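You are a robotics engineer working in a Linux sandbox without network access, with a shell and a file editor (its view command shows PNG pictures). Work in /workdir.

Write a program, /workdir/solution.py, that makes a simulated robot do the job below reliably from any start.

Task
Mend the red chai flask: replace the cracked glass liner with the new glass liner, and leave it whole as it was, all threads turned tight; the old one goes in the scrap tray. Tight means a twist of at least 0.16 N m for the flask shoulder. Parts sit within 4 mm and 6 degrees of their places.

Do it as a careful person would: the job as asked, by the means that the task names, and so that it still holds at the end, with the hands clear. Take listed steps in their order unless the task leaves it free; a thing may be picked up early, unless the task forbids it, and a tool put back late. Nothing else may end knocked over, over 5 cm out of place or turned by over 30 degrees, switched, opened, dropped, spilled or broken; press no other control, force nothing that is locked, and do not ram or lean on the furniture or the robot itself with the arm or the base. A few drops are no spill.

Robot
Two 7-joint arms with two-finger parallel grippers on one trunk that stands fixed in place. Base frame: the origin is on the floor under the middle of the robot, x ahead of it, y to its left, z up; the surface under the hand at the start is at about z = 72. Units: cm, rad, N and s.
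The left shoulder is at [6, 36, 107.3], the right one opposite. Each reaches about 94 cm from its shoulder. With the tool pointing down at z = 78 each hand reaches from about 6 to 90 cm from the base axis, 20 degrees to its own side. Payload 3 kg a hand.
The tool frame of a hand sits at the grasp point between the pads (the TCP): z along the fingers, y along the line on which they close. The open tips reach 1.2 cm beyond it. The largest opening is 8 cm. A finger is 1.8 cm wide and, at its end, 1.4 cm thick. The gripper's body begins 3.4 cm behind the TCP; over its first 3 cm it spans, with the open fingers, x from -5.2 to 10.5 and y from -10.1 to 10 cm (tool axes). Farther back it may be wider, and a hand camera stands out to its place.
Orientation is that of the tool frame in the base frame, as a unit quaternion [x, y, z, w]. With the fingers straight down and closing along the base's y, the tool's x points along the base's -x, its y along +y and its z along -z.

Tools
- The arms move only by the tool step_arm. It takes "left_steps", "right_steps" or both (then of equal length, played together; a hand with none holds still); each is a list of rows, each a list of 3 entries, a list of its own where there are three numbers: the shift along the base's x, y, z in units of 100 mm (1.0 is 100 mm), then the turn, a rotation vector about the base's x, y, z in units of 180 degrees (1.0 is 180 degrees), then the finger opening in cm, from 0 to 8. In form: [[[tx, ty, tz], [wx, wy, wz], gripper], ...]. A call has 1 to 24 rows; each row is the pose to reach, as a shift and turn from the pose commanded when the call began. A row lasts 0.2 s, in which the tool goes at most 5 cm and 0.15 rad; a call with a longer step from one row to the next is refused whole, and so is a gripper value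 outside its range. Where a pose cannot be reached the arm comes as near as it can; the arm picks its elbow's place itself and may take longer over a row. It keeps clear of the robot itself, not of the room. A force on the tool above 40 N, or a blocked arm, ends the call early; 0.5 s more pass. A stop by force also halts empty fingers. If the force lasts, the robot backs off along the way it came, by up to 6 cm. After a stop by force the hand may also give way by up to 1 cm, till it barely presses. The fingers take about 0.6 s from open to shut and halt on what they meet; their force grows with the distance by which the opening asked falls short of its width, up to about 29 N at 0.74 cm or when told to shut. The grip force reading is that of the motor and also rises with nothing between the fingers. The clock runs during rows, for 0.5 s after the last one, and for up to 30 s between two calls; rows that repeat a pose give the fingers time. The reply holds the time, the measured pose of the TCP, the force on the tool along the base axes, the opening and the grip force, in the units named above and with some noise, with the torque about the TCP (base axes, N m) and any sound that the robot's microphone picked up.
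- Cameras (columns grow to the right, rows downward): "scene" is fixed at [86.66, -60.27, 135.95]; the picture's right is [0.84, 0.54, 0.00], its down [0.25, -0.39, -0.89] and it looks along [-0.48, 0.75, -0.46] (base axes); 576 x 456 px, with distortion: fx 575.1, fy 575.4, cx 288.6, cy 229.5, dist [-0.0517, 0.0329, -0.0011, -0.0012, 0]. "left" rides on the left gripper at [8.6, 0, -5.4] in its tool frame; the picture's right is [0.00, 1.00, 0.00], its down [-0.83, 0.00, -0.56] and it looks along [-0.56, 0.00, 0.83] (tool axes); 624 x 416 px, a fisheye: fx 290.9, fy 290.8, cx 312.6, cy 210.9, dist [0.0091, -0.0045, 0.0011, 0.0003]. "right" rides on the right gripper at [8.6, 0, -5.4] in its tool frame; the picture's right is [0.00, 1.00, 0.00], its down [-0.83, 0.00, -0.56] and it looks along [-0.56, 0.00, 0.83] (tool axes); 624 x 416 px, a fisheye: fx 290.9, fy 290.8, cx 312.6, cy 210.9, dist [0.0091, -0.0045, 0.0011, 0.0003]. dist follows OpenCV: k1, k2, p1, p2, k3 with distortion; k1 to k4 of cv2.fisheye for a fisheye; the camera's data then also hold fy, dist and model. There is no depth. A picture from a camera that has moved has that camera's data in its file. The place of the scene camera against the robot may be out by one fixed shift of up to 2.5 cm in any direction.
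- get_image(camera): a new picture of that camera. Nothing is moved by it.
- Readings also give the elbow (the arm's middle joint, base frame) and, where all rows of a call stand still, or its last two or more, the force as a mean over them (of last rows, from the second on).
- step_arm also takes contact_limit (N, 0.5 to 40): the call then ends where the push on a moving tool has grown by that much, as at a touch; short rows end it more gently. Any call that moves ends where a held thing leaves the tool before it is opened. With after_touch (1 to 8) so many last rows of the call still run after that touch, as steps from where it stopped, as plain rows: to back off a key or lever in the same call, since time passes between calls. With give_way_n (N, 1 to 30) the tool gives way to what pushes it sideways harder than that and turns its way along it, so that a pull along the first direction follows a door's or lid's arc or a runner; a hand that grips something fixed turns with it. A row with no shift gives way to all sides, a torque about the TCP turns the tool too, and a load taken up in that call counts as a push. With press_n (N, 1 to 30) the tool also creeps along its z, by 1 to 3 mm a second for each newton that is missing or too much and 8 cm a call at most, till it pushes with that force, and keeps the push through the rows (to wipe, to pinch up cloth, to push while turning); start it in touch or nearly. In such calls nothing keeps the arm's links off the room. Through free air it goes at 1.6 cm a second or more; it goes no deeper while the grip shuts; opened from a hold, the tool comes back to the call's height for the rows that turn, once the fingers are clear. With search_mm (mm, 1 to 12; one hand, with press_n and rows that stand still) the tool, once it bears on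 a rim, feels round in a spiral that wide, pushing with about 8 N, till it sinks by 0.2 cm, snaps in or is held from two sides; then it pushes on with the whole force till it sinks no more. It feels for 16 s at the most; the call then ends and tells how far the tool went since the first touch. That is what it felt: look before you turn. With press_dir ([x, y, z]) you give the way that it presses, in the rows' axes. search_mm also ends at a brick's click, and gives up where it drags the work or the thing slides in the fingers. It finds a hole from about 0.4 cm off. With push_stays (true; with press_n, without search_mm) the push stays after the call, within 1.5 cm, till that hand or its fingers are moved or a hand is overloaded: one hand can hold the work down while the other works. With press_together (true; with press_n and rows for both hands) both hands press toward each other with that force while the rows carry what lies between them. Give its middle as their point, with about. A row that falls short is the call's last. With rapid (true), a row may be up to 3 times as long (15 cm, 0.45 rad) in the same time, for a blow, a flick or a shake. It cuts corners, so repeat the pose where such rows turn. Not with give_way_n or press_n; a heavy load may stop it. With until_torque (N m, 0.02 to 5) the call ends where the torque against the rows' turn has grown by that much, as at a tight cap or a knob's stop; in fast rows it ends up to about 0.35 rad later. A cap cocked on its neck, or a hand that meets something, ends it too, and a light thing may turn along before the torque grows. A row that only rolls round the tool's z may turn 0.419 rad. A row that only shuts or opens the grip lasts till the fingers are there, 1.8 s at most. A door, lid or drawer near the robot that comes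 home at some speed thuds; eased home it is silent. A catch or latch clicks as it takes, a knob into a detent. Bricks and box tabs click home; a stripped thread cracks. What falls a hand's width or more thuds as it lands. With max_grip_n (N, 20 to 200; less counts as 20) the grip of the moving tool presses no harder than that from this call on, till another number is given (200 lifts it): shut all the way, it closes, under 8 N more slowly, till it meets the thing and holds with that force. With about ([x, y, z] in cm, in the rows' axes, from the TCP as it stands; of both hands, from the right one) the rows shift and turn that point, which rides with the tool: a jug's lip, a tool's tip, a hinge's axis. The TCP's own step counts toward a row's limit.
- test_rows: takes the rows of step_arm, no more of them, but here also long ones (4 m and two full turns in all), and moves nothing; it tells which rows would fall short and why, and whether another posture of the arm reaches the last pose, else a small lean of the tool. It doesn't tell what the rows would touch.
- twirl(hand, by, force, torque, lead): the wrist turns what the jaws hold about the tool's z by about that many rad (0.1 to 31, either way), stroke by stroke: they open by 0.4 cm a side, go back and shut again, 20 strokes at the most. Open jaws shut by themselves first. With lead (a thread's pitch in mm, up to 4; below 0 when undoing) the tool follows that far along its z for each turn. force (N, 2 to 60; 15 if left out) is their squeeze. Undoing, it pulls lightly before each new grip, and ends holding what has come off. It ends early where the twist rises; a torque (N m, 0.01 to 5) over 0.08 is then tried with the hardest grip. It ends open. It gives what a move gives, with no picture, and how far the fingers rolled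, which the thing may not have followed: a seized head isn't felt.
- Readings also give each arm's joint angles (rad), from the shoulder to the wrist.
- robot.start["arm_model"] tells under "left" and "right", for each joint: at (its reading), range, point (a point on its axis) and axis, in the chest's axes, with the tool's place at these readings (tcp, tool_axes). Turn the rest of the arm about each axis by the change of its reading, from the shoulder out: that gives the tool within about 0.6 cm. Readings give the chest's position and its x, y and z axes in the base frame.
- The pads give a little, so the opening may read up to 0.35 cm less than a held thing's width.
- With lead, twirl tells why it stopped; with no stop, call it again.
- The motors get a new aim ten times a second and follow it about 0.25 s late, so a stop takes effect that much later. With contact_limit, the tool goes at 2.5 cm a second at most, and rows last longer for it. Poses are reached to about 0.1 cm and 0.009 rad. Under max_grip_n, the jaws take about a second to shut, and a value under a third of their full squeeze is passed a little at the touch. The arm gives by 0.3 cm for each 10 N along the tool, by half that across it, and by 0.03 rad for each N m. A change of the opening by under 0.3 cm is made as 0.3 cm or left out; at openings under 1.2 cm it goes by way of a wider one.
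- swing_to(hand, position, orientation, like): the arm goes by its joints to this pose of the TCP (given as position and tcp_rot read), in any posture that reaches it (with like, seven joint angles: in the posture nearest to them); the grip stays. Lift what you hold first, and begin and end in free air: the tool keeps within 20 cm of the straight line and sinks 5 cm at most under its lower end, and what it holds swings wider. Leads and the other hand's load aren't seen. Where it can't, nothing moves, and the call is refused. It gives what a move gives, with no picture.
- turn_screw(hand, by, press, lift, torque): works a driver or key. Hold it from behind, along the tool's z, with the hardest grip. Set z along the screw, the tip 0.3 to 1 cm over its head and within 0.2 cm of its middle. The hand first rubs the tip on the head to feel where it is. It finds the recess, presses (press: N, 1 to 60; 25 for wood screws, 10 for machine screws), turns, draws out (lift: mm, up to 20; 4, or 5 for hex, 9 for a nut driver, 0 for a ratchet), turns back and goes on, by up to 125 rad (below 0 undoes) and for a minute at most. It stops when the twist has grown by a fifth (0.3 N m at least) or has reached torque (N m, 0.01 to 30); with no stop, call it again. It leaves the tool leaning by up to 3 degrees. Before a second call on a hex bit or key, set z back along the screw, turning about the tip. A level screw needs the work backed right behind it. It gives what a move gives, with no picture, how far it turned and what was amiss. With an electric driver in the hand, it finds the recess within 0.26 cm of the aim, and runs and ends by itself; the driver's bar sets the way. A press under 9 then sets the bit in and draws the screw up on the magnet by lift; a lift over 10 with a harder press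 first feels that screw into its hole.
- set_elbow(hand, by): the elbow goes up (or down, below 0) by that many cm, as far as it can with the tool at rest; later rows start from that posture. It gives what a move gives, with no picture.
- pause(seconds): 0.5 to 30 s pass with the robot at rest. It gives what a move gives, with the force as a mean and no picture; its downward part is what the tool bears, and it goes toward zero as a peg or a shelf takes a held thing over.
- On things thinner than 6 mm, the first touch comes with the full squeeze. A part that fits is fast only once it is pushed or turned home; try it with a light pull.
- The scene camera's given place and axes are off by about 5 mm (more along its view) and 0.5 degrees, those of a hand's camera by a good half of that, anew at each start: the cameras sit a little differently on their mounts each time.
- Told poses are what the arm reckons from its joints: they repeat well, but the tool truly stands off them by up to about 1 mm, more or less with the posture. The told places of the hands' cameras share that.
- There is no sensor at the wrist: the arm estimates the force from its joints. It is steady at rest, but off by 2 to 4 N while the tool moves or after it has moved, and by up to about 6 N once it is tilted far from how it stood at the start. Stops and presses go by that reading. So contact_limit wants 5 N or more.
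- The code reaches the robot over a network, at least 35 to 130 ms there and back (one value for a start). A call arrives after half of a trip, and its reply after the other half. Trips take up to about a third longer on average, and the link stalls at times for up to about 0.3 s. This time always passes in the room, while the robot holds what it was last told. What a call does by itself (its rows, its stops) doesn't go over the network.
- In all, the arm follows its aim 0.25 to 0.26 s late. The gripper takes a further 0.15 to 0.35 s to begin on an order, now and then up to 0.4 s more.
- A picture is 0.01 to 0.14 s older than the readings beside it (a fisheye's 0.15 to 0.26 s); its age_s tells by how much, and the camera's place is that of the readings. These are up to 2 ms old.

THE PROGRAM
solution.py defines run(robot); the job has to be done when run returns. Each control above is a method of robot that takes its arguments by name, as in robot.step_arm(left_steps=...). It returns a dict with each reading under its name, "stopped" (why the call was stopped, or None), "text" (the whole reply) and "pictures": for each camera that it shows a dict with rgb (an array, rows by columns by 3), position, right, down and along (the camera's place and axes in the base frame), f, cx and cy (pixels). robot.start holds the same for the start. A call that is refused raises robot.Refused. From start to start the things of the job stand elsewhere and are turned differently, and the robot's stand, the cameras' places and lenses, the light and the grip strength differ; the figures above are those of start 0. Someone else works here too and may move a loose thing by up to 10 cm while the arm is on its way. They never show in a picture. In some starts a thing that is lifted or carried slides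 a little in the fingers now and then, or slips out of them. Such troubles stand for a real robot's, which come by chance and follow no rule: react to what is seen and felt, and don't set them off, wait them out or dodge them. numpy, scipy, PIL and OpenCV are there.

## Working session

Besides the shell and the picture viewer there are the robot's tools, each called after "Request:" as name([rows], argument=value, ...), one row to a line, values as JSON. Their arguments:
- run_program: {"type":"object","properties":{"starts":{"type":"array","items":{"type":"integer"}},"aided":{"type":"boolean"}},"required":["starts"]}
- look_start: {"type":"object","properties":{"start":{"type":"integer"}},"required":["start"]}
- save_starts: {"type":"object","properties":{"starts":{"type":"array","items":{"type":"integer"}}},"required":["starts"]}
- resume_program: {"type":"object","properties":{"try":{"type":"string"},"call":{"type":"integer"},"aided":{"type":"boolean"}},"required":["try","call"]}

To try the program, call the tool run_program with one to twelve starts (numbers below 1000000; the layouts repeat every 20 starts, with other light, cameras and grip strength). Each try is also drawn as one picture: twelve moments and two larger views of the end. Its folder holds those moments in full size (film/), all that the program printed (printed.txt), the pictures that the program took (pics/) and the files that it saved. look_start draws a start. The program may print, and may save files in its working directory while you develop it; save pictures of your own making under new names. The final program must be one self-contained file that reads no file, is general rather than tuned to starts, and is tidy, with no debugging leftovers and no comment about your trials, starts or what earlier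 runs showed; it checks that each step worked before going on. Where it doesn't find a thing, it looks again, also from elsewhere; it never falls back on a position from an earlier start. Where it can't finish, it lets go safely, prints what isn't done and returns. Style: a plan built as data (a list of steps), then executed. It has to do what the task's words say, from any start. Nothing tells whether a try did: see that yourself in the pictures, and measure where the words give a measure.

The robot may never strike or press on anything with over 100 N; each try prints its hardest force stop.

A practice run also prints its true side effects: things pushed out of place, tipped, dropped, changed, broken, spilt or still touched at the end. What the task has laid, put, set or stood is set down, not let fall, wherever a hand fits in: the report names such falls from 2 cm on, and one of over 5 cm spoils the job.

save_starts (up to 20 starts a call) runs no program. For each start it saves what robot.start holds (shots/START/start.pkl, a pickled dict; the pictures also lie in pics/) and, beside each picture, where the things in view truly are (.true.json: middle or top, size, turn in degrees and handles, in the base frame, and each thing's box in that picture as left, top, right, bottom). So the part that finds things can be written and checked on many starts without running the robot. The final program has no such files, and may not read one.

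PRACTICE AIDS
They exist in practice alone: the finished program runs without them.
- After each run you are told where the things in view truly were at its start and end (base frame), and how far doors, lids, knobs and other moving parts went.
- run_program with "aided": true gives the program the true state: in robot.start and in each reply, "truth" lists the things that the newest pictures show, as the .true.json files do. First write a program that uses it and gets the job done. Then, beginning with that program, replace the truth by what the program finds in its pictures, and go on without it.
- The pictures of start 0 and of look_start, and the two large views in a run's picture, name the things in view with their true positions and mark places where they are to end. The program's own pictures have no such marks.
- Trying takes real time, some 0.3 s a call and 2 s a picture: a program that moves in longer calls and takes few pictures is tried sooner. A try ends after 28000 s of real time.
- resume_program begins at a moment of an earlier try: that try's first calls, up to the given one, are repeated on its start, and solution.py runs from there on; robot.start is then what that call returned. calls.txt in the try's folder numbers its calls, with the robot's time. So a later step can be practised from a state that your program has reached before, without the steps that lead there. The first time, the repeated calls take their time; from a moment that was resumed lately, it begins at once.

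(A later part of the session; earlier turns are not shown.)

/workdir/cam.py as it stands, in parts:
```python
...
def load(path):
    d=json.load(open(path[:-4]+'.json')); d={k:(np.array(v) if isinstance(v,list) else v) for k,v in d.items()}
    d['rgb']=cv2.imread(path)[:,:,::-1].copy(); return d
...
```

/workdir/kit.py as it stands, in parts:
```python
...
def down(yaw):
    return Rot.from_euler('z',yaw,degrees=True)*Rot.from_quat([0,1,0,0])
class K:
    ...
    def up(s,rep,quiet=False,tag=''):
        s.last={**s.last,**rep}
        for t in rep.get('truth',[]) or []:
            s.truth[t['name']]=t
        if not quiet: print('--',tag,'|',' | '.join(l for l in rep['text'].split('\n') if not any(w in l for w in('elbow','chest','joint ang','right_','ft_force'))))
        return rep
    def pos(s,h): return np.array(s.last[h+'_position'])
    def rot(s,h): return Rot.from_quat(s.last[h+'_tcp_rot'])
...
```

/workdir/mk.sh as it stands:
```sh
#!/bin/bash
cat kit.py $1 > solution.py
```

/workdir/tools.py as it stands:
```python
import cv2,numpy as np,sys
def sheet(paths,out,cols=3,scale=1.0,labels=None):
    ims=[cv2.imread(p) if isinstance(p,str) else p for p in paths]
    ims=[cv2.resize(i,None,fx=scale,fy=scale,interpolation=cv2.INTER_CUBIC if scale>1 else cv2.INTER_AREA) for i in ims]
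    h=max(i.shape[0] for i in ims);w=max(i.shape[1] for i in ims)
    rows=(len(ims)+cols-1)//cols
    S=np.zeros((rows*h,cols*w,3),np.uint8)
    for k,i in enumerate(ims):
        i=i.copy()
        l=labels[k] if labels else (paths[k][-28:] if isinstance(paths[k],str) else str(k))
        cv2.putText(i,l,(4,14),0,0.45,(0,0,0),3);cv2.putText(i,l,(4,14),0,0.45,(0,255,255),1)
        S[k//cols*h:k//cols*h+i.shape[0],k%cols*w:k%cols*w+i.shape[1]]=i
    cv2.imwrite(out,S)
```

View /workdir/tmp/a.png

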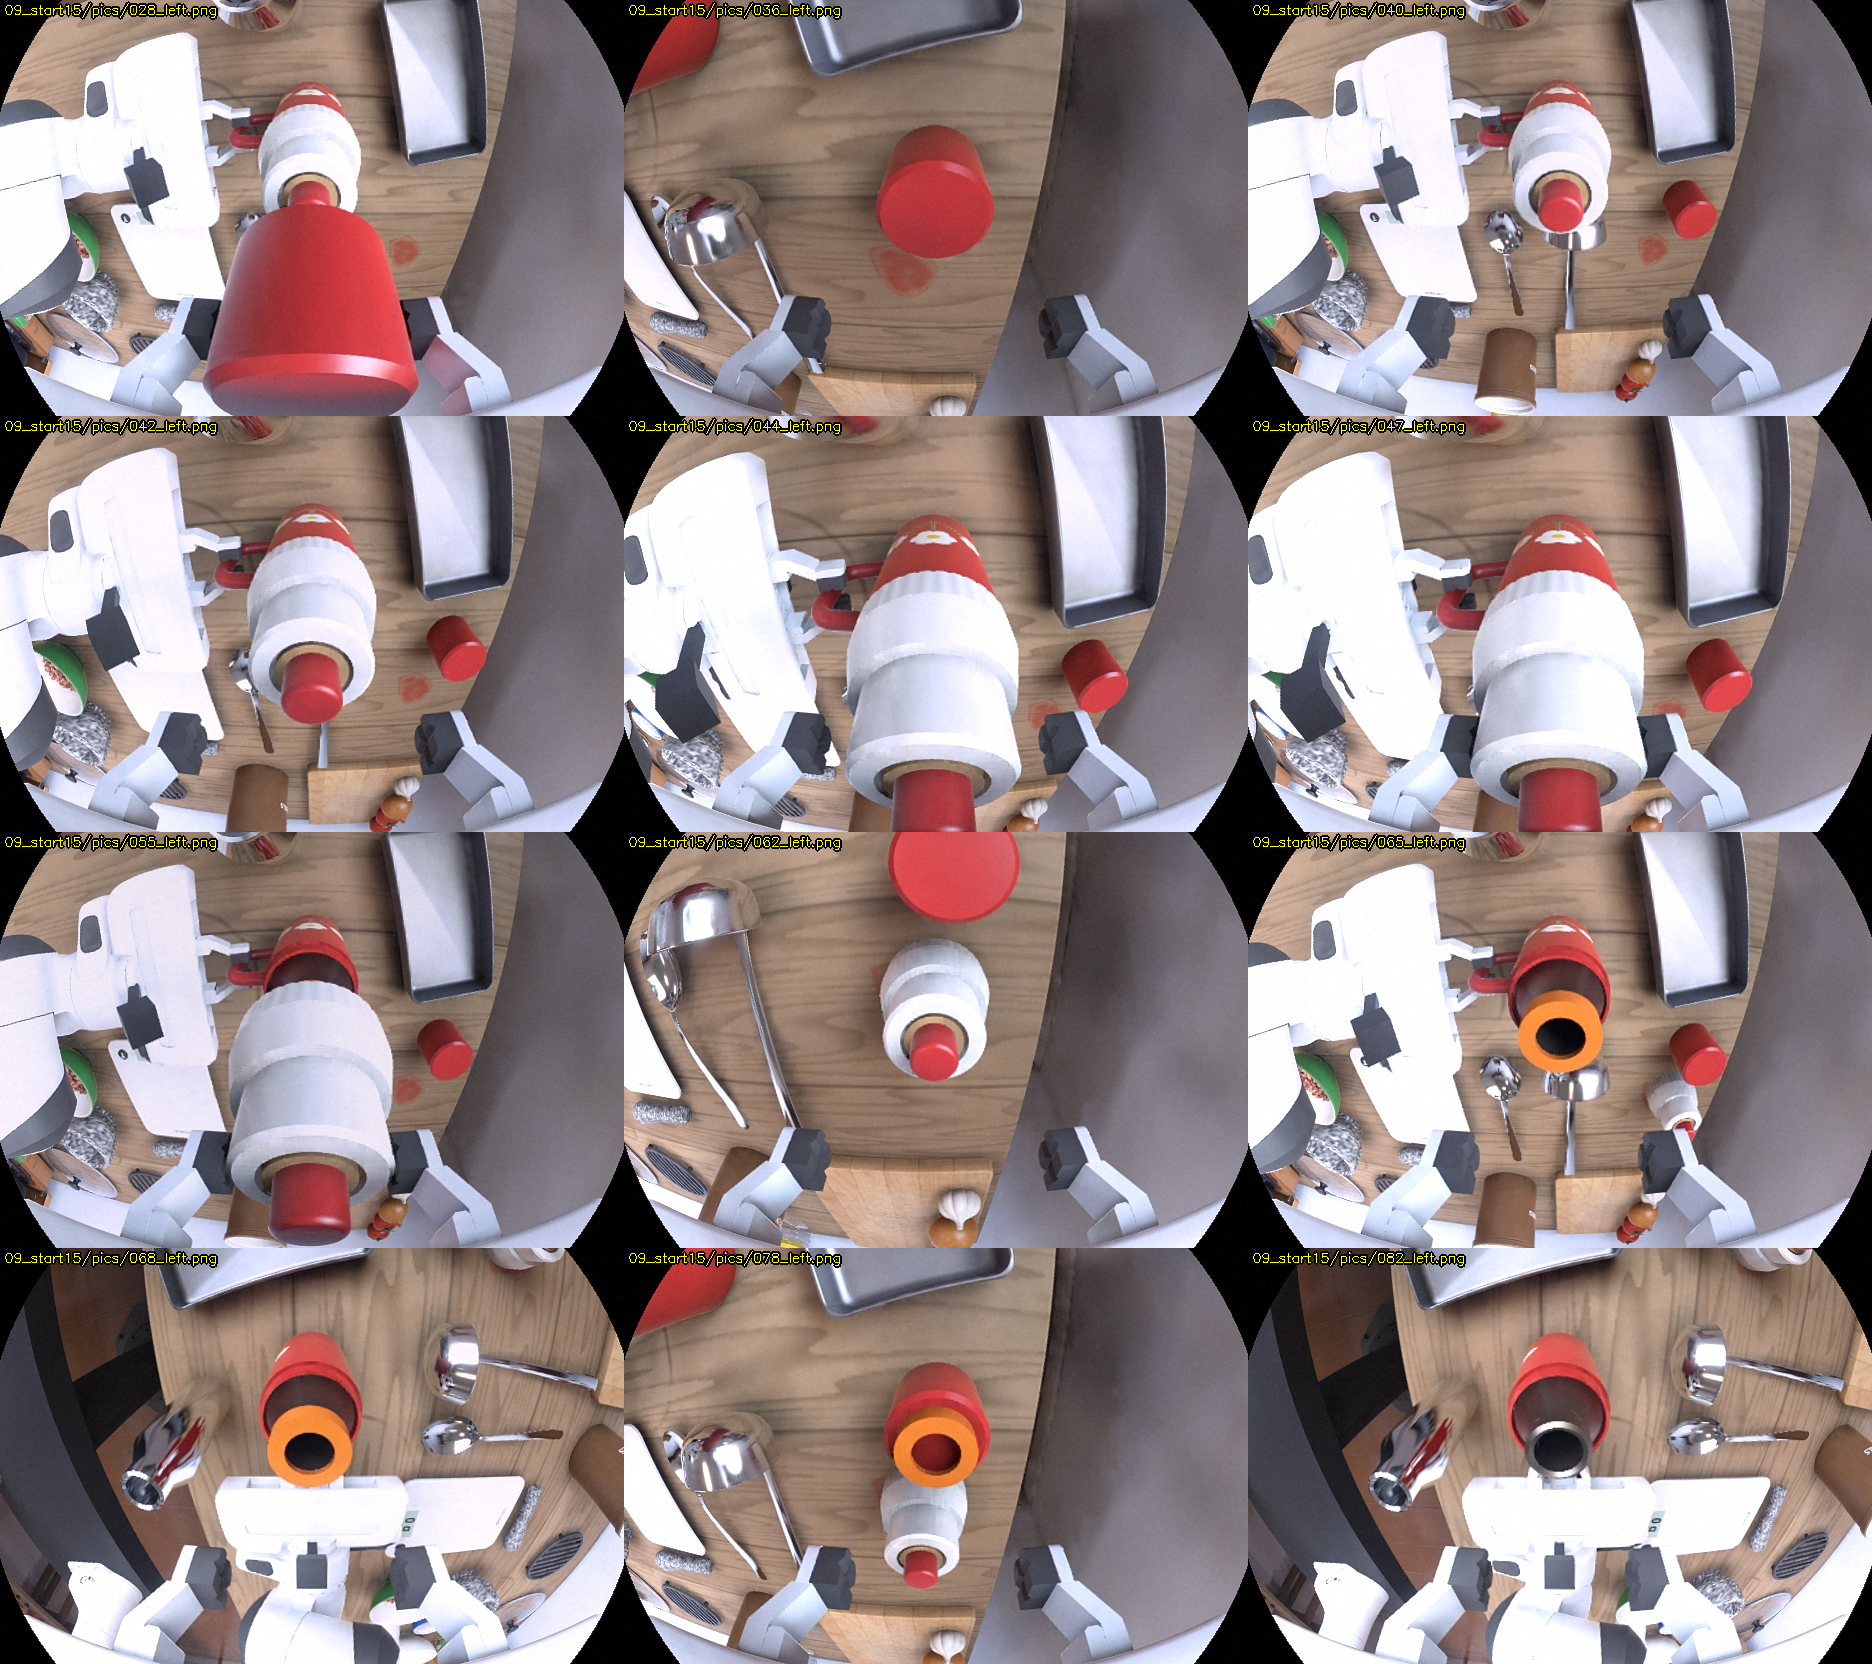

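View /workdir/tmp/b.png

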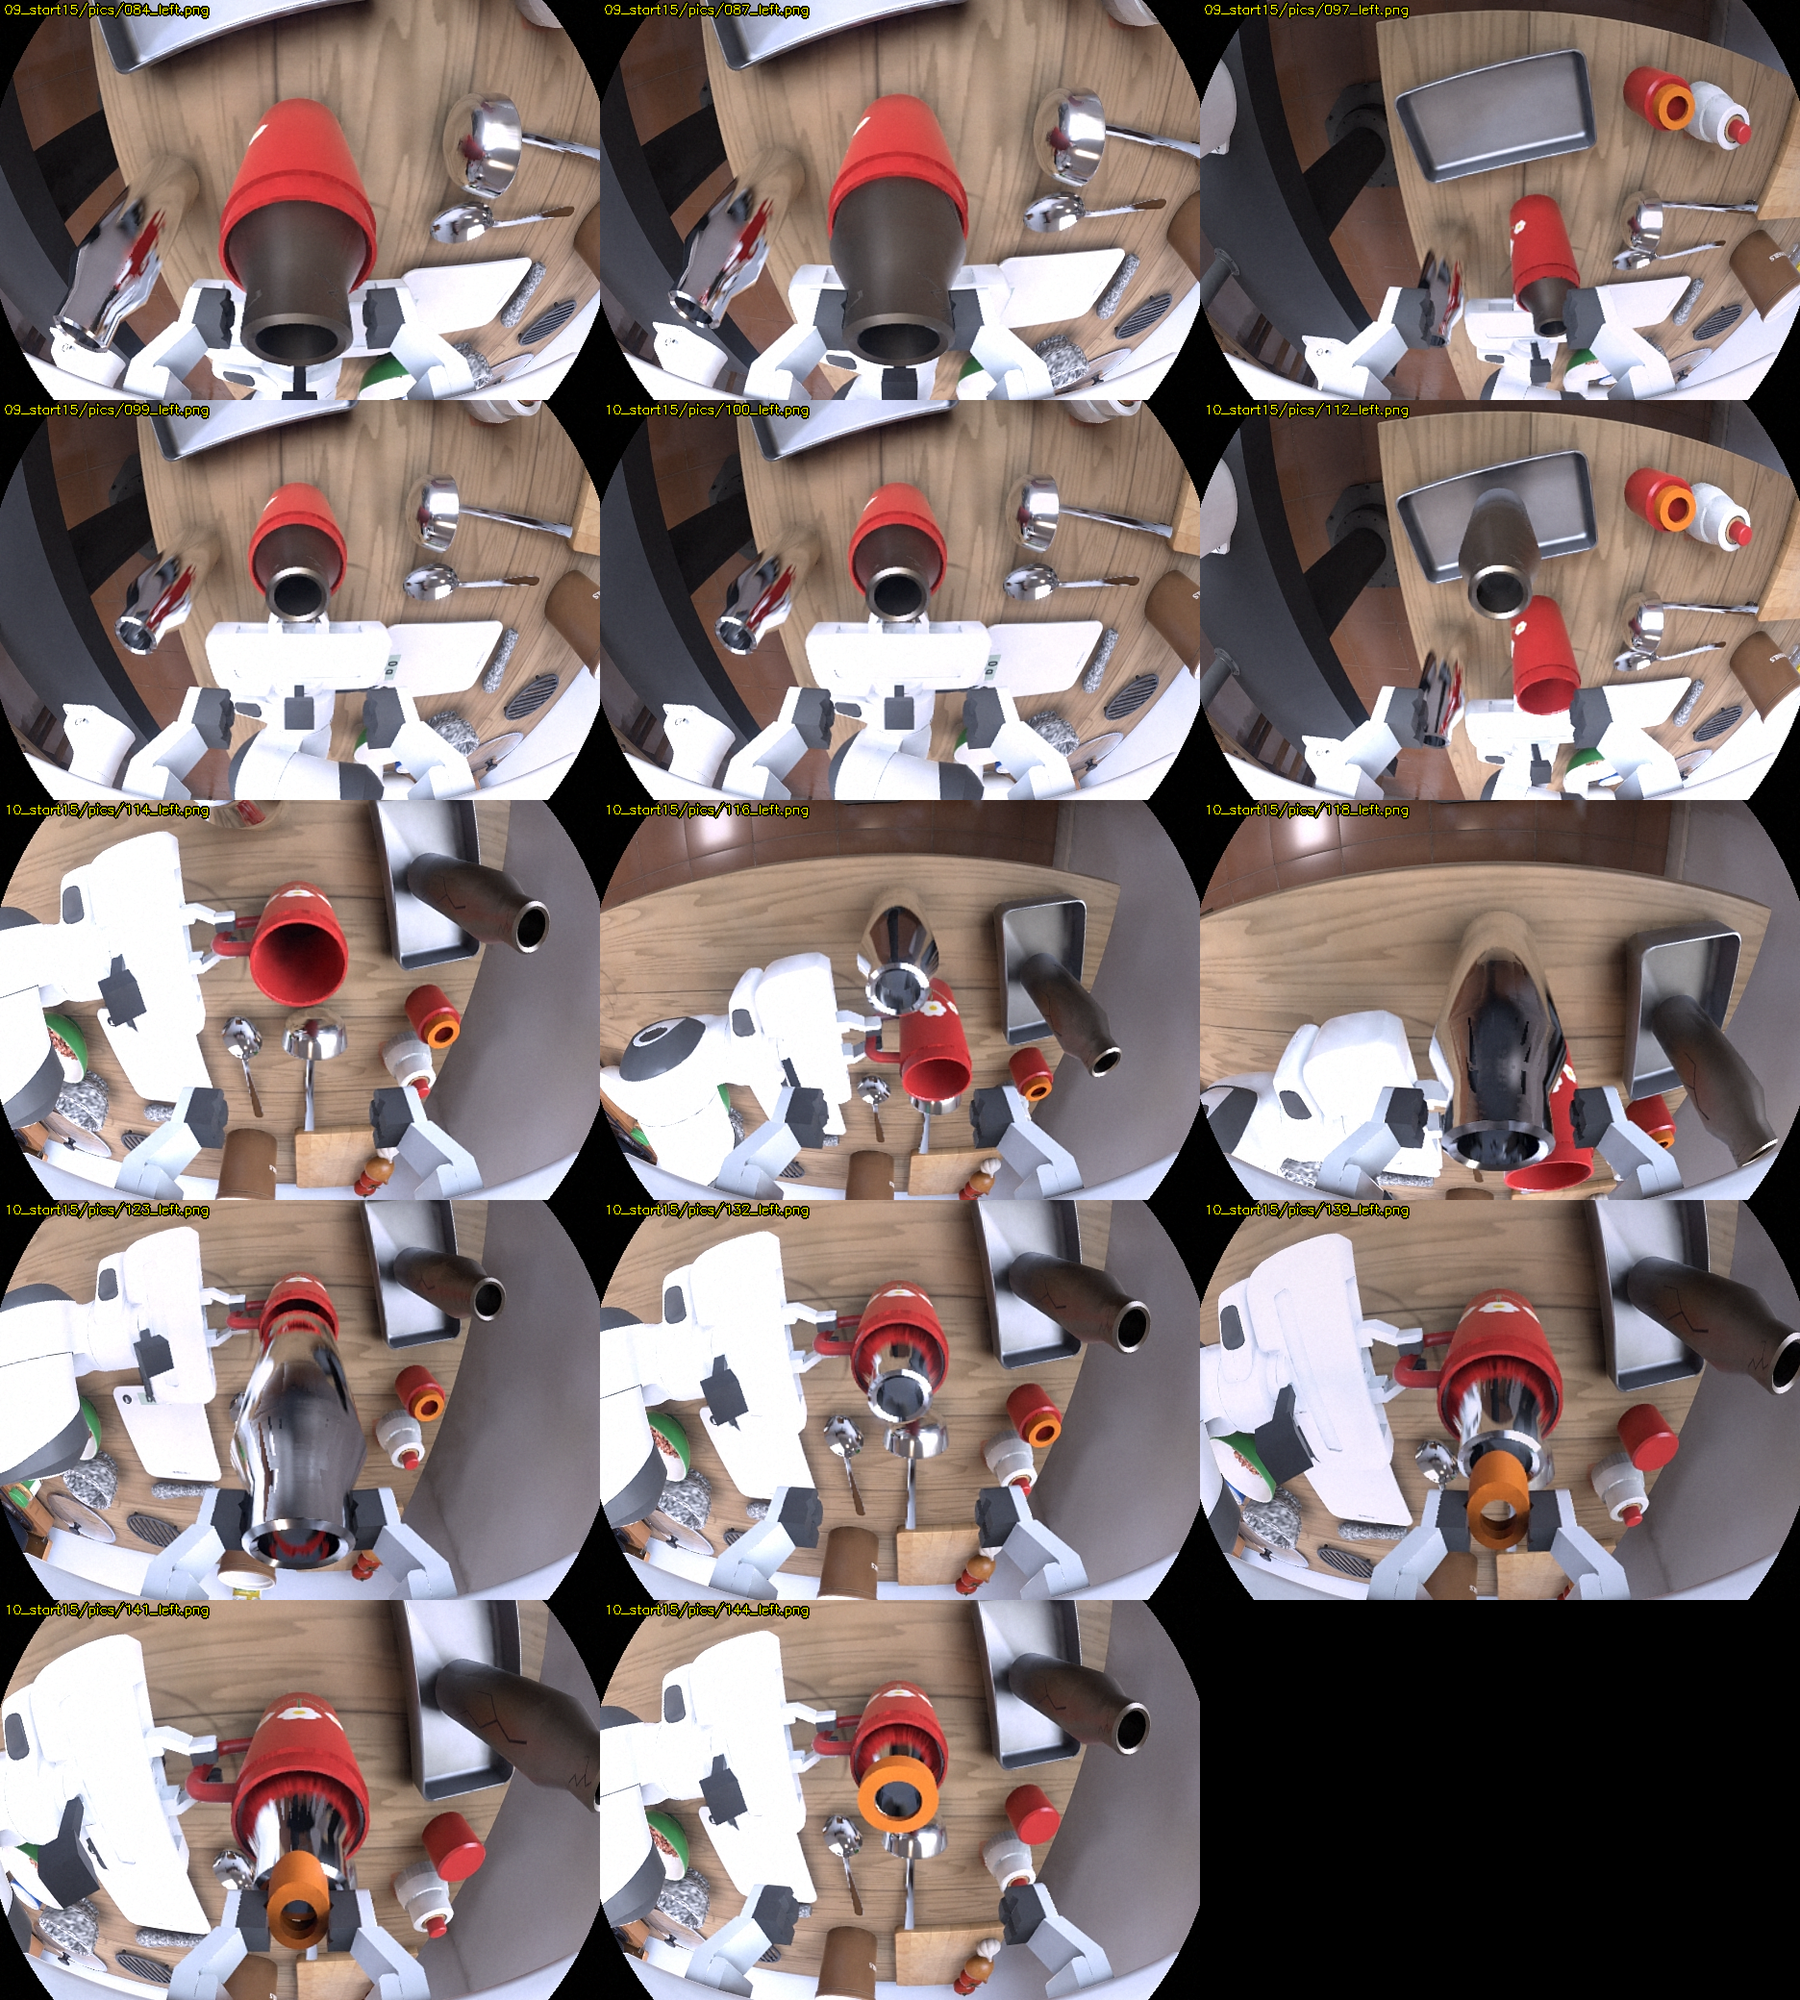

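```bash
cd /workdir && python3 -c "
import pickle,json,glob,numpy as np
S=pickle.load(open('shots/0/start.pkl','rb'))
print(S['arm_model']['left']['range'],S['arm_model']['right']['range'])
print(np.round(S['arm_model']['right']['point'],1).tolist(), S['arm_model']['right']['tcp'])
for i in range(20):
    T={}
    for f in glob.glob(f'shots/{i}/pics/*.true.json'):
        for t in json.load(open(f))['things']: T[t['name']]=t
    S=pickle.load(open(f'shots/{i}/start.pkl','rb'))
    c=np.array(T['red flask cup']['centre']);l=np.array(T['new glass liner']['centre']);t=np.array(T['scrap tray']['centre'])
    print(i,c,'liner',np.round(l-c,1)[:2],'tray',np.round(t-c,1)[:2],T['scrap tray']['yaw'],T['flask casing']['yaw'],'L',np.round(S['left_position']),'R',np.round(S['right_position']),np.round(S['chest position'],1), np.round(S['left_tcp_rot'],2))
"; cat runs/009_start15/pics/040_left.json; ls runs/009_start15/pics | head
```

```text
[[-2.86234, 2.86234], [-1.72788, 1.72788], [-2.86234, 2.86234], [0.10472, 3.03687], [-2.86234, 2.86234], [-0.57596, 3.12414], [-3.64774, 2.07694]] [[-2.86234, 2.86234], [-1.72788, 1.72788], [-2.86234, 2.86234], [0.10472, 3.03687], [-2.86234, 2.86234], [-0.57596, 3.12414], [-3.64774, 2.07694]]
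[[6.0, -36.0, 0.0], [6.0, -36.0, 0.0], [-2.5, -37.3, 30.4], [5.1, -34.9, 32.6], [42.2, -23.7, 26.0], [42.2, -23.7, 26.0], [50.6, -21.3, 15.3]] [50.62, -21.27, 5.26]
0 [59.5  3.  91.8] liner [-10.5 -15.8] tray [ 4.6 14. ] -94.0 -90.0 L [ 55.  20. 116.] R [ 51. -21. 113.] [  0.    0.  107.3] [0. 1. 0. 0.]
{"position": [45.9, 12.98, 106.54], "right": [-0.0005, 1.0, 0.0011], "down": [0.8259, -0.0002, 0.5638], "along": [0.5638, 0.0012, -0.8259], "f": 290.9, "cx": 312.6, "cy": 210.9, "fy": 290.8, "dist": [0.0091, -0.0045, 0.0011, 0.0003], "model": "fisheye", "age_s": 0.227}000_left.json
000_left.png
000_right.json
000_right.png
000_scene.json
000_scene.png
012_right.json
012_right.png
026_right.json
026_right.pngTraceback (most recent call last):
  File "<string>", line 11, in <module>
    c=np.array(T['red flask cup']['centre']);l=np.array(T['new glass liner']['centre']);t=np.array(T['scrap tray']['centre'])
                                                                                                   ~^^^^^^^^^^^^^^
KeyError: 'scrap tray'
```

```bash
mkdir -p /workdir/src && cd /workdir && cat > src/motion.py <<'EOF'
import numpy as np
import cv2
from scipy.spatial.transform import Rotation


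def attitude(yaw, pitch=90.0):
    """Tool axes as columns: the fingers point `pitch` degrees below level; at yaw 0 the camera is toward the robot."""
    a, p = np.radians(yaw), np.radians(pitch)
    z = np.array([-np.cos(a) * np.cos(p), -np.sin(a) * np.cos(p), -np.sin(p)])
    x = np.array([-np.cos(a) * np.sin(p), -np.sin(a) * np.sin(p), np.cos(p)])
    return np.column_stack([x, np.cross(z, x), z])
EOF
cat > e10.py <<'EOF'
class H:
    def __init__(s,k,h): s.k=k;s.h=h;s.yaw=0.0
    def go(s,p,yaw=None,v=4.0):
        k=s.k;h=s.h;p0=k.pos(h);y0=s.yaw;yaw=y0 if yaw is None else yaw
        n=max(2,int(np.ceil(max(np.linalg.norm(np.array(p)-p0)/v,abs(yaw-y0)/7.5))))
        for a in range(0,n,24):
            rows=[];pc=k.pos(h);Rc=k.rot(h)
            for i in range(a+1,min(n,a+24)+1):
                t=i/n
                rows.append([list((p0+(np.array(p)-p0)*t-pc)/10),list((down(y0+(yaw-y0)*t)*Rc.inv()).as_rotvec()/np.pi),8.0])
            rep=k.up(k.r.step_arm(**{h+'_steps':rows}),True)
            if rep['stopped']: print('STOP',rep['stopped'])
        s.yaw=yaw
        if np.linalg.norm(k.pos(h)-p)>0.2: print('short',h,p,k.pos(h))
    def pic(s,tag):
        rep=s.k.up(s.k.r.get_image(camera=s.h),True)
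        s.k.log.append(dict(tag=tag,hand=s.h,pic=rep['pictures'][s.h],truth=rep['truth'],pos=rep[s.h+'_position'],rot=rep[s.h+'_tcp_rot']))
        for t in rep['truth']:
            o=s.k.seen.get(t['name'])
            if 'centre' in t:
                if o is not None and np.linalg.norm(np.array(o)-t['centre'])>0.2: print('MOVED',tag,t['name'],o,t['centre'],rep['time_s'])
                s.k.seen[t['name']]=t['centre']
def run(robot):
    import pickle
    k=K(robot);k.log=[];k.seen={t['name']:t['centre'] for t in robot.start['truth'] if 'centre' in t}
    L=H(k,'left');R=H(k,'right')
    L.go([36,22,110]);R.go([36,-20,110])
    L.pic('s1');R.pic('s1')
    L.go([54,24,110],-90);L.pic('s2')
    R.go([50,-26,110],90);R.pic('s2')
    c=np.array(k.truth['red flask cup']['centre'])[:2];l=np.array(k.truth['new glass liner']['centre'])[:2];t=np.array(k.truth['scrap tray']['centre'])[:2]
    print('flask',c,'liner',np.round(l-c,1),'tray',np.round(t-c,1),k.truth['scrap tray']['yaw'],k.truth['flask casing']['yaw'])
    R.go([48,-36,110],0)
    L.go([*c,103],-90);L.pic('cup')
    L.go([*c,103],0);L.pic('cup')
    L.go([c[0]+8,c[1]+17,103],0);L.pic('park')
    L.go([45,36,110],0)
    R.go([*c,103],90);R.pic('cup')
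    R.go([*c,103],0);R.pic('cup')
    R.go([*l,103],0);R.go([*l,97.5],0);R.pic('liner')
    R.go([*l,97.5],90);R.pic('liner')
    pickle.dump(k.log,open('log.pkl','wb'))
EOF
./mk.sh e10.py
```

```text
(no output)
```

Request:
run_program(starts=[20,21,22,23,24,25,26,27,28,29], aided=true)

```text
start 20: the program crashed; ended at 4 s after 3 calls; force stops 0; side effects: none; picture: runs/012_start20/film.png
truly, at the start (base frame, cm): new glass liner middle [49.0, -12.8, 80.6], turned -1.0 degrees; flask shoulder middle [59.5, 3.0, 88.3], turned -90.0 degrees; red flask cup middle [59.5, 3.0, 91.8], turned -90.0 degrees; scrap top [64.1, 17.0, 72.4], turned -94.0 degrees; scrap tray middle [64.1, 17.0, 73.7], turned -94.0 degrees; flask casing middle [59.5, 1.0, 79.0], turned -90.0 degrees
truly, at the end (base frame, cm): new glass liner middle [49.0, -12.8, 80.6], turned -1.0 degrees; flask shoulder middle [59.5, 3.0, 88.3], turned -90.0 degrees; red flask cup middle [59.5, 3.0, 91.8], turned -90.0 degrees; scrap top [64.1, 17.0, 72.4], turned -94.0 degrees; flask casing middle [59.5, 1.0, 79.0], turned -90.0 degrees
Traceback (most recent call last):
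  File "solution.py", line 77, in run
    L.pic('s1');R.pic('s1')
    ~~~~~^^^^^^
  File "solution.py", line 66, in pic
    s.k.log.append(dict(tag=tag,hand=s.h,pic=rep['pictures'][s.h],truth=rep['truth'],pos=rep[s.h+'_position'],rot=rep[s.h+'_tcp_rot']))
                                                                                         ~~~^^^^^^^^^^^^^^^^^
KeyError: 'left_position'

start 21: the program crashed; ended at 4 s after 3 calls; force stops 0; side effects: none; picture: runs/012_start21/film.png
truly, at the start (base frame, cm): new glass liner middle [54.7, -10.5, 80.6], turned -158.0 degrees; flask shoulder middle [49.5, 3.0, 88.3], turned -90.0 degrees; red flask cup middle [49.5, 3.0, 91.8], turned -90.0 degrees; scrap top [43.6, 20.7, 72.4], turned -91.0 degrees; kitchen scale tare button middle [63.9, -26.0, 73.9], slid to -0.0 (shut 0.0, open 0.2); flask casing middle [49.5, 1.0, 79.0], turned -90.0 degrees; kitchen scale middle [72.5, -20.5, 72.9], turned -90.0 degrees; groundnut bowl middle [67.5, -40.0, 75.4], turned 180.0 degrees; serving spoon middle [76.0, -5.0, 73.1], turned 180.0 degrees
truly, at the end (base frame, cm): new glass liner middle [54.7, -10.5, 80.6], turned -158.0 degrees; flask shoulder middle [49.5, 3.0, 88.3], turned -90.0 degrees; red flask cup middle [49.5, 3.0, 91.8], turned -90.0 degrees; scrap top [43.6, 20.7, 72.4], turned -91.0 degrees; scrap tray middle [43.6, 20.7, 73.7], turned -91.0 degrees; flask casing middle [49.5, 1.0, 79.0], turned -90.0 degrees
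truly, parts that move: kitchen scale tare button slides from 0 (shut) to 2 (open) mm: -0 at the start, -0 to -0 on the way, -0 at the end
Traceback (most recent call last):
  File "solution.py", line 77, in run
    L.pic('s1');R.pic('s1')
    ~~~~~^^^^^^
  File "solution.py", line 66, in pic
    s.k.log.append(dict(tag=tag,hand=s.h,pic=rep['pictures'][s.h],truth=rep['truth'],pos=rep[s.h+'_position'],rot=rep[s.h+'_tcp_rot']))
                                                                                         ~~~^^^^^^^^^^^^^^^^^
KeyError: 'left_position'

start 22: the program crashed; ended at 3 s after 3 calls; force stops 0; side effects: none; picture: runs/012_start22/film.png
truly, at the start (base frame, cm): new glass liner middle [48.1, 6.4, 80.6], turned 119.0 degrees; flask shoulder middle [59.5, 13.0, 88.3], turned -90.0 degrees; red flask cup middle [59.5, 13.0, 91.8], turned -90.0 degrees; scrap top [59.9, 29.7, 72.4], turned -86.0 degrees; flask casing middle [59.5, 11.0, 79.0], turned -90.0 degrees; scrap tray middle [59.9, 29.7, 73.7], turned -86.0 degrees
truly, at the end (base frame, cm): new glass liner middle [48.1, 6.4, 80.6], turned 119.0 degrees; flask shoulder middle [59.5, 13.0, 88.3], turned -90.0 degrees; red flask cup middle [59.5, 13.0, 91.8], turned -90.0 degrees; scrap top [59.9, 29.7, 72.4], turned -86.0 degrees; flask casing middle [59.5, 11.0, 79.0], turned -90.0 degrees; scrap tray middle [59.9, 29.7, 73.7], turned -86.0 degrees
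Traceback (most recent call last):
  File "solution.py", line 77, in run
    L.pic('s1');R.pic('s1')
    ~~~~~^^^^^^
  File "solution.py", line 66, in pic
    s.k.log.append(dict(tag=tag,hand=s.h,pic=rep['pictures'][s.h],truth=rep['truth'],pos=rep[s.h+'_position'],rot=rep[s.h+'_tcp_rot']))
                                                                                         ~~~^^^^^^^^^^^^^^^^^
KeyError: 'left_position'

start 23: the program crashed; ended at 5 s after 3 calls; force stops 0; side effects: none; picture: runs/012_start23/film.png
truly, at the start (base frame, cm): new glass liner middle [61.6, -7.9, 80.6], turned -165.0 degrees; flask shoulder middle [59.5, 8.0, 88.3], turned -90.0 degrees; red flask cup middle [59.5, 8.0, 91.8], turned -90.0 degrees; scrap top [55.8, 18.8, 72.4], turned -89.0 degrees
truly, at the end (base frame, cm): new glass liner middle [61.6, -7.9, 80.6], turned -165.0 degrees; flask shoulder middle [59.5, 8.0, 88.3], turned -90.0 degrees; red flask cup middle [59.5, 8.0, 91.8], turned -90.0 degrees; scrap top [55.8, 18.8, 72.4], turned -89.0 degrees; scrap tray middle [55.8, 18.8, 73.7], turned -89.0 degrees; flask casing middle [59.5, 6.0, 79.0], turned -90.0 degrees
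Traceback (most recent call last):
  File "solution.py", line 77, in run
    L.pic('s1');R.pic('s1')
    ~~~~~^^^^^^
  File "solution.py", line 66, in pic
    s.k.log.append(dict(tag=tag,hand=s.h,pic=rep['pictures'][s.h],truth=rep['truth'],pos=rep[s.h+'_position'],rot=rep[s.h+'_tcp_rot']))
                                                                                         ~~~^^^^^^^^^^^^^^^^^
KeyError: 'left_position'

start 24: the program crashed; ended at 4 s after 3 calls; force stops 0; side effects: none; picture: runs/012_start24/film.png
truly, at the start (base frame, cm): new glass liner middle [50.5, -22.6, 80.6], turned -39.0 degrees; flask shoulder middle [49.5, 3.0, 88.3], turned -90.0 degrees; red flask cup middle [49.5, 3.0, 91.8], turned -90.0 degrees; scrap top [56.2, 21.9, 72.4], turned -90.0 degrees; kitchen scale tare button middle [63.9, -26.0, 73.9], slid to -0.0 (shut 0.0, open 0.2); flask casing middle [49.5, 1.0, 79.0], turned -90.0 degrees; kitchen scale middle [72.5, -20.5, 72.9], turned -90.0 degrees; scrap tray middle [56.2, 21.9, 73.7], turned -90.0 degrees; serving spoon middle [76.0, -5.0, 73.1], turned 180.0 degrees; groundnut bowl middle [67.5, -40.0, 75.4], turned 180.0 degrees; ladle middle [76.0, 5.0, 76.4], turned 180.0 degrees
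truly, at the end (base frame, cm): new glass liner middle [50.5, -22.6, 80.6], turned -39.0 degrees; flask shoulder middle [49.5, 3.0, 88.3], turned -90.0 degrees; red flask cup middle [49.5, 3.0, 91.8], turned -90.0 degrees; scrap top [56.2, 21.9, 72.4], turned -90.0 degrees; flask casing middle [49.5, 1.0, 79.0], turned -90.0 degrees; scrap tray middle [56.2, 21.9, 73.7], turned -90.0 degrees
truly, parts that move: kitchen scale tare button slides from 0 (shut) to 2 (open) mm: -0 at the start, -0 to -0 on the way, -0 at the end
Traceback (most recent call last):
  File "solution.py", line 77, in run
    L.pic('s1');R.pic('s1')
    ~~~~~^^^^^^
  File "solution.py", line 66, in pic
    s.k.log.append(dict(tag=tag,hand=s.h,pic=rep['pictures'][s.h],truth=rep['truth'],pos=rep[s.h+'_position'],rot=rep[s.h+'_tcp_rot']))
                                                                                         ~~~^^^^^^^^^^^^^^^^^
KeyError: 'left_position'

start 25: the program crashed; ended at 4 s after 3 calls; force stops 0; side effects: none; picture: runs/012_start25/film.png
truly, at the start (base frame, cm): new glass liner middle [35.1, -12.4, 80.6], turned -49.0 degrees; flask shoulder middle [44.5, 3.0, 88.3], turned -90.0 degrees; red flask cup middle [44.5, 3.0, 91.8], turned -90.0 degrees; scrap top [38.7, 16.1, 72.4], turned -85.0 degrees; kitchen scale tare button middle [58.9, -26.0, 73.9], slid to -0.0 (shut 0.0, open 0.2); kitchen scale middle [67.5, -20.5, 72.9], turned -90.0 degrees; serving spoon middle [71.0, -5.0, 73.1], turned 180.0 degrees; flask casing middle [44.5, 1.0, 79.0], turned -90.0 degrees; scrap tray middle [38.7, 16.1, 73.7], turned -85.0 degrees; ladle middle [71.0, 5.0, 76.4], turned 180.0 degrees; groundnut bowl middle [62.5, -40.0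, 75.4], turned 180.0 degrees; pestle middle [82.5, -22.0, 73.9], turned -85.0 degrees
truly, at the end (base frame, cm): new glass liner middle [35.1, -12.4, 80.6], turned -49.0 degrees; flask shoulder middle [44.5, 3.0, 88.3], turned -90.0 degrees; red flask cup middle [44.5, 3.0, 91.8], turned -90.0 degrees; scrap top [38.7, 16.1, 72.4], turned -85.0 degrees; scrap tray middle [38.7, 16.1, 73.7], turned -85.0 degrees; flask casing middle [44.5, 1.0, 79.0], turned -90.0 degrees; kitchen scale tare button middle [58.9, -26.0, 73.9], slid to -0.0 (shut 0.0, open 0.2)
truly, parts that move: kitchen scale tare button slides from 0 (shut) to 2 (open) mm: -0 at the start, -0 to -0 on the way, -0 at the end
Traceback (most recent call last):
  File "solution.py", line 77, in run
    L.pic('s1');R.pic('s1')
    ~~~~~^^^^^^
  File "solution.py", line 66, in pic
    s.k.log.append(dict(tag=tag,hand=s.h,pic=rep['pictures'][s.h],truth=rep['truth'],pos=rep[s.h+'_position'],rot=rep[s.h+'_tcp_rot']))
                                                                                         ~~~^^^^^^^^^^^^^^^^^
KeyError: 'left_position'

start 26: the program crashed; ended at 4 s after 3 calls; force stops 0; side effects: none; picture: runs/012_start26/film.png
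truly, at the start (base frame, cm): new glass liner middle [43.2, -14.4, 80.6], turned -116.0 degrees; flask shoulder middle [44.5, 3.0, 88.3], turned -90.0 degrees; red flask cup middle [44.5, 3.0, 91.8], turned -90.0 degrees; scrap top [39.8, 18.0, 72.4], turned -71.0 degrees; kitchen scale tare button middle [58.9, -26.0, 73.9], slid to -0.0 (shut 0.0, open 0.2); kitchen scale middle [67.5, -20.5, 72.9], turned -90.0 degrees; serving spoon middle [71.0, -5.0, 73.1], turned 180.0 degrees; flask casing middle [44.5, 1.0, 79.0], turned -90.0 degrees; ladle middle [71.0, 5.0, 76.4], turned 180.0 degrees
truly, at the end (base frame, cm): new glass liner middle [43.2, -14.4, 80.6], turned -116.0 degrees; flask shoulder middle [44.5, 3.0, 88.3], turned -90.0 degrees; red flask cup middle [44.5, 3.0, 91.8], turned -90.0 degrees; scrap top [39.8, 18.0, 72.4], turned -71.0 degrees; scrap tray middle [39.8, 18.0, 73.7], turned -71.0 degrees; flask casing middle [44.5, 1.0, 79.0], turned -90.0 degrees; kitchen scale tare button middle [58.9, -26.0, 73.9], slid to -0.0 (shut 0.0, open 0.2)
truly, parts that move: kitchen scale tare button slides from 0 (shut) to 2 (open) mm: -0 at the start, -0 to -0 on the way, -0 at the end
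Traceback (most recent call last):
  File "solution.py", line 77, in run
    L.pic('s1');R.pic('s1')
    ~~~~~^^^^^^
  File "solution.py", line 66, in pic
    s.k.log.append(dict(tag=tag,hand=s.h,pic=rep['pictures'][s.h],truth=rep['truth'],pos=rep[s.h+'_position'],rot=rep[s.h+'_tcp_rot']))
                                                                                         ~~~^^^^^^^^^^^^^^^^^
KeyError: 'left_position'

start 27: the program crashed; ended at 4 s after 3 calls; force stops 0; side effects: none; picture: runs/012_start27/film.png
truly, at the start (base frame, cm): new glass liner middle [59.8, -22.0, 80.6], turned -155.0 degrees; flask shoulder middle [59.5, 3.0, 88.3], turned -90.0 degrees; red flask cup middle [59.5, 3.0, 91.8], turned -90.0 degrees; scrap top [65.0, 17.6, 72.4], turned -96.0 degrees; kitchen scale tare button middle [73.9, -26.0, 73.9], slid to -0.0 (shut 0.0, open 0.2); scrap tray middle [65.0, 17.6, 73.7], turned -96.0 degrees; flask casing middle [59.5, 1.0, 79.0], turned -90.0 degrees
truly, at the end (base frame, cm): new glass liner middle [59.8, -22.0, 80.6], turned -155.0 degrees; flask shoulder middle [59.5, 3.0, 88.3], turned -90.0 degrees; red flask cup middle [59.5, 3.0, 91.8], turned -90.0 degrees; scrap top [65.0, 17.6, 72.4], turned -96.0 degrees; flask casing middle [59.5, 1.0, 79.0], turned -90.0 degrees
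truly, parts that move: kitchen scale tare button slides from 0 (shut) to 2 (open) mm: -0 at the start, -0 to -0 on the way, -0 at the end
Traceback (most recent call last):
  File "solution.py", line 77, in run
    L.pic('s1');R.pic('s1')
    ~~~~~^^^^^^
  File "solution.py", line 66, in pic
    s.k.log.append(dict(tag=tag,hand=s.h,pic=rep['pictures'][s.h],truth=rep['truth'],pos=rep[s.h+'_position'],rot=rep[s.h+'_tcp_rot']))
                                                                                         ~~~^^^^^^^^^^^^^^^^^
KeyError: 'left_position'

start 28: the program crashed; ended at 5 s after 3 calls; force stops 0; side effects: none; picture: runs/012_start28/film.png
truly, at the start (base frame, cm): new glass liner middle [47.1, -8.9, 80.6], turned -67.0 degrees; flask shoulder middle [54.5, 8.0, 88.3], turned -90.0 degrees; red flask cup middle [54.5, 8.0, 91.8], turned -90.0 degrees; scrap top [49.9, 23.5, 72.4], turned -105.0 degrees; kitchen scale tare button middle [68.9, -21.0, 73.9], slid to -0.0 (shut 0.0, open 0.2); flask casing middle [54.5, 6.0, 79.0], turned -90.0 degrees; kitchen scale middle [77.5, -15.5, 72.9], turned -90.0 degrees; serving spoon middle [81.0, 0.0, 73.1], turned 180.0 degrees; groundnut bowl middle [72.5, -35.0, 75.4], turned 180.0 degrees; scrap tray middle [49.9, 23.5, 73.7], turned -105.0 degrees; ladle middle [81.0, 10.0, 76.4], turned 180.0 degrees
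truly, at the end (base frame, cm): new glass liner middle [47.1, -8.9, 80.6], turned -67.0 degrees; flask shoulder middle [54.5, 8.0, 88.3], turned -90.0 degrees; red flask cup middle [54.5, 8.0, 91.8], turned -90.0 degrees; scrap top [49.9, 23.5, 72.4], turned -105.0 degrees; scrap tray middle [49.9, 23.5, 73.7], turned -105.0 degrees; flask casing middle [54.5, 6.0, 79.0], turned -90.0 degrees
truly, parts that move: kitchen scale tare button slides from 0 (shut) to 2 (open) mm: -0 at the start, -0 to -0 on the way, -0 at the end
Traceback (most recent call last):
  File "solution.py", line 77, in run
    L.pic('s1');R.pic('s1')
    ~~~~~^^^^^^
  File "solution.py", line 66, in pic
    s.k.log.append(dict(tag=tag,hand=s.h,pic=rep['pictures'][s.h],truth=rep['truth'],pos=rep[s.h+'_position'],rot=rep[s.h+'_tcp_rot']))
                                                                                         ~~~^^^^^^^^^^^^^^^^^
KeyError: 'left_position'

start 29: the program crashed; ended at 4 s after 3 calls; force stops 0; side effects: none; picture: runs/012_start29/film.png
truly, at the start (base frame, cm): new glass liner middle [58.2, -10.8, 80.6], turned -161.0 degrees; flask shoulder middle [59.5, 3.0, 88.3], turned -90.0 degrees; red flask cup middle [59.5, 3.0, 91.8], turned -90.0 degrees; scrap top [53.9, 20.4, 72.4], turned -86.0 degrees; flask casing middle [59.5, 1.0, 79.0], turned -90.0 degrees; scrap tray middle [53.9, 20.4, 73.7], turned -86.0 degrees
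truly, at the end (base frame, cm): new glass liner middle [58.2, -10.8, 80.6], turned -161.0 degrees; flask shoulder middle [59.5, 3.0, 88.3], turned -90.0 degrees; red flask cup middle [59.5, 3.0, 91.8], turned -90.0 degrees; scrap top [53.9, 20.4, 72.4], turned -86.0 degrees; scrap tray middle [53.9, 20.4, 73.7], turned -86.0 degrees; flask casing middle [59.5, 1.0, 79.0], turned -90.0 degrees
Traceback (most recent call last):
  File "solution.py", line 77, in run
    L.pic('s1');R.pic('s1')
    ~~~~~^^^^^^
  File "solution.py", line 66, in pic
    s.k.log.append(dict(tag=tag,hand=s.h,pic=rep['pictures'][s.h],truth=rep['truth'],pos=rep[s.h+'_position'],rot=rep[s.h+'_tcp_rot']))
                                                                                         ~~~^^^^^^^^^^^^^^^^^
KeyError: 'left_position'
```

```bash
cd /workdir && rm -rf runs/012_* && sed -i "s/pos=rep\[s.h+'_position'\],rot=rep\[s.h+'_tcp_rot'\]/pos=s.k.last[s.h+'_position'],rot=s.k.last[s.h+'_tcp_rot']/; s/,rep\['time_s'\])/,s.k.last['time_s'])/" e10.py && ./mk.sh e10.py
```

```text
(no output)
```

Request:
run_program(starts=[20], aided=true)

```text
start 20: the program ran to its end; ended at 33 s after 25 calls; force stops 0; side effects: none; picture: runs/013_start20/film.png
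truly, at the start (base frame, cm): new glass liner middle [49.0, -12.8, 80.6], turned -1.0 degrees; flask shoulder middle [59.5, 3.0, 88.3], turned -90.0 degrees; red flask cup middle [59.5, 3.0, 91.8], turned -90.0 degrees; scrap top [64.1, 17.0, 72.4], turned -94.0 degrees; scrap tray middle [64.1, 17.0, 73.7], turned -94.0 degrees; flask casing middle [59.5, 1.0, 79.0], turned -90.0 degrees
truly, at the end (base frame, cm): new glass liner middle [49.0, -12.8, 80.6], turned -1.0 degrees; flask shoulder middle [59.5, 3.0, 88.3], turned -90.0 degrees; red flask cup middle [59.5, 3.0, 91.8], turned -90.0 degrees; scrap top [64.1, 17.0, 72.4], turned -94.0 degrees; flask casing middle [59.5, 1.0, 79.0], turned -90.0 degrees; kitchen scale tare button middle [73.9, -26.0, 73.9], slid to -0.0 (shut 0.0, open 0.2); ladle middle [86.0, 5.0, 76.4], turned 180.0 degrees; serving spoon middle [86.0, -5.0, 73.1], turned 180.0 degrees; scrap tray middle [64.1, 17.0, 73.7], turned -94.0 degrees; kitchen scale middle [82.5, -20.5, 72.9], turned -90.0 degrees
truly, parts that move: kitchen scale tare button slides from 0 (shut) to 2 (open) mm: -0 at the start, -0 to -0 on the way, -0 at the end
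flask [59.5  3. ] liner [-10.5 -15.8] tray [ 4.6 14. ] -94.0 -90.0
```

```bash
cd /workdir; ls runs/013*/ ; python3 -c "
from tools import *
import glob
p=sorted(glob.glob('runs/013_start20/pics/*.png'))[3:]
sheet(p,'tmp/a.png',3,1.0)"
```

```text
calls.txt
film
film.png
log.pkl
pics
printed.txt
solution.py
```

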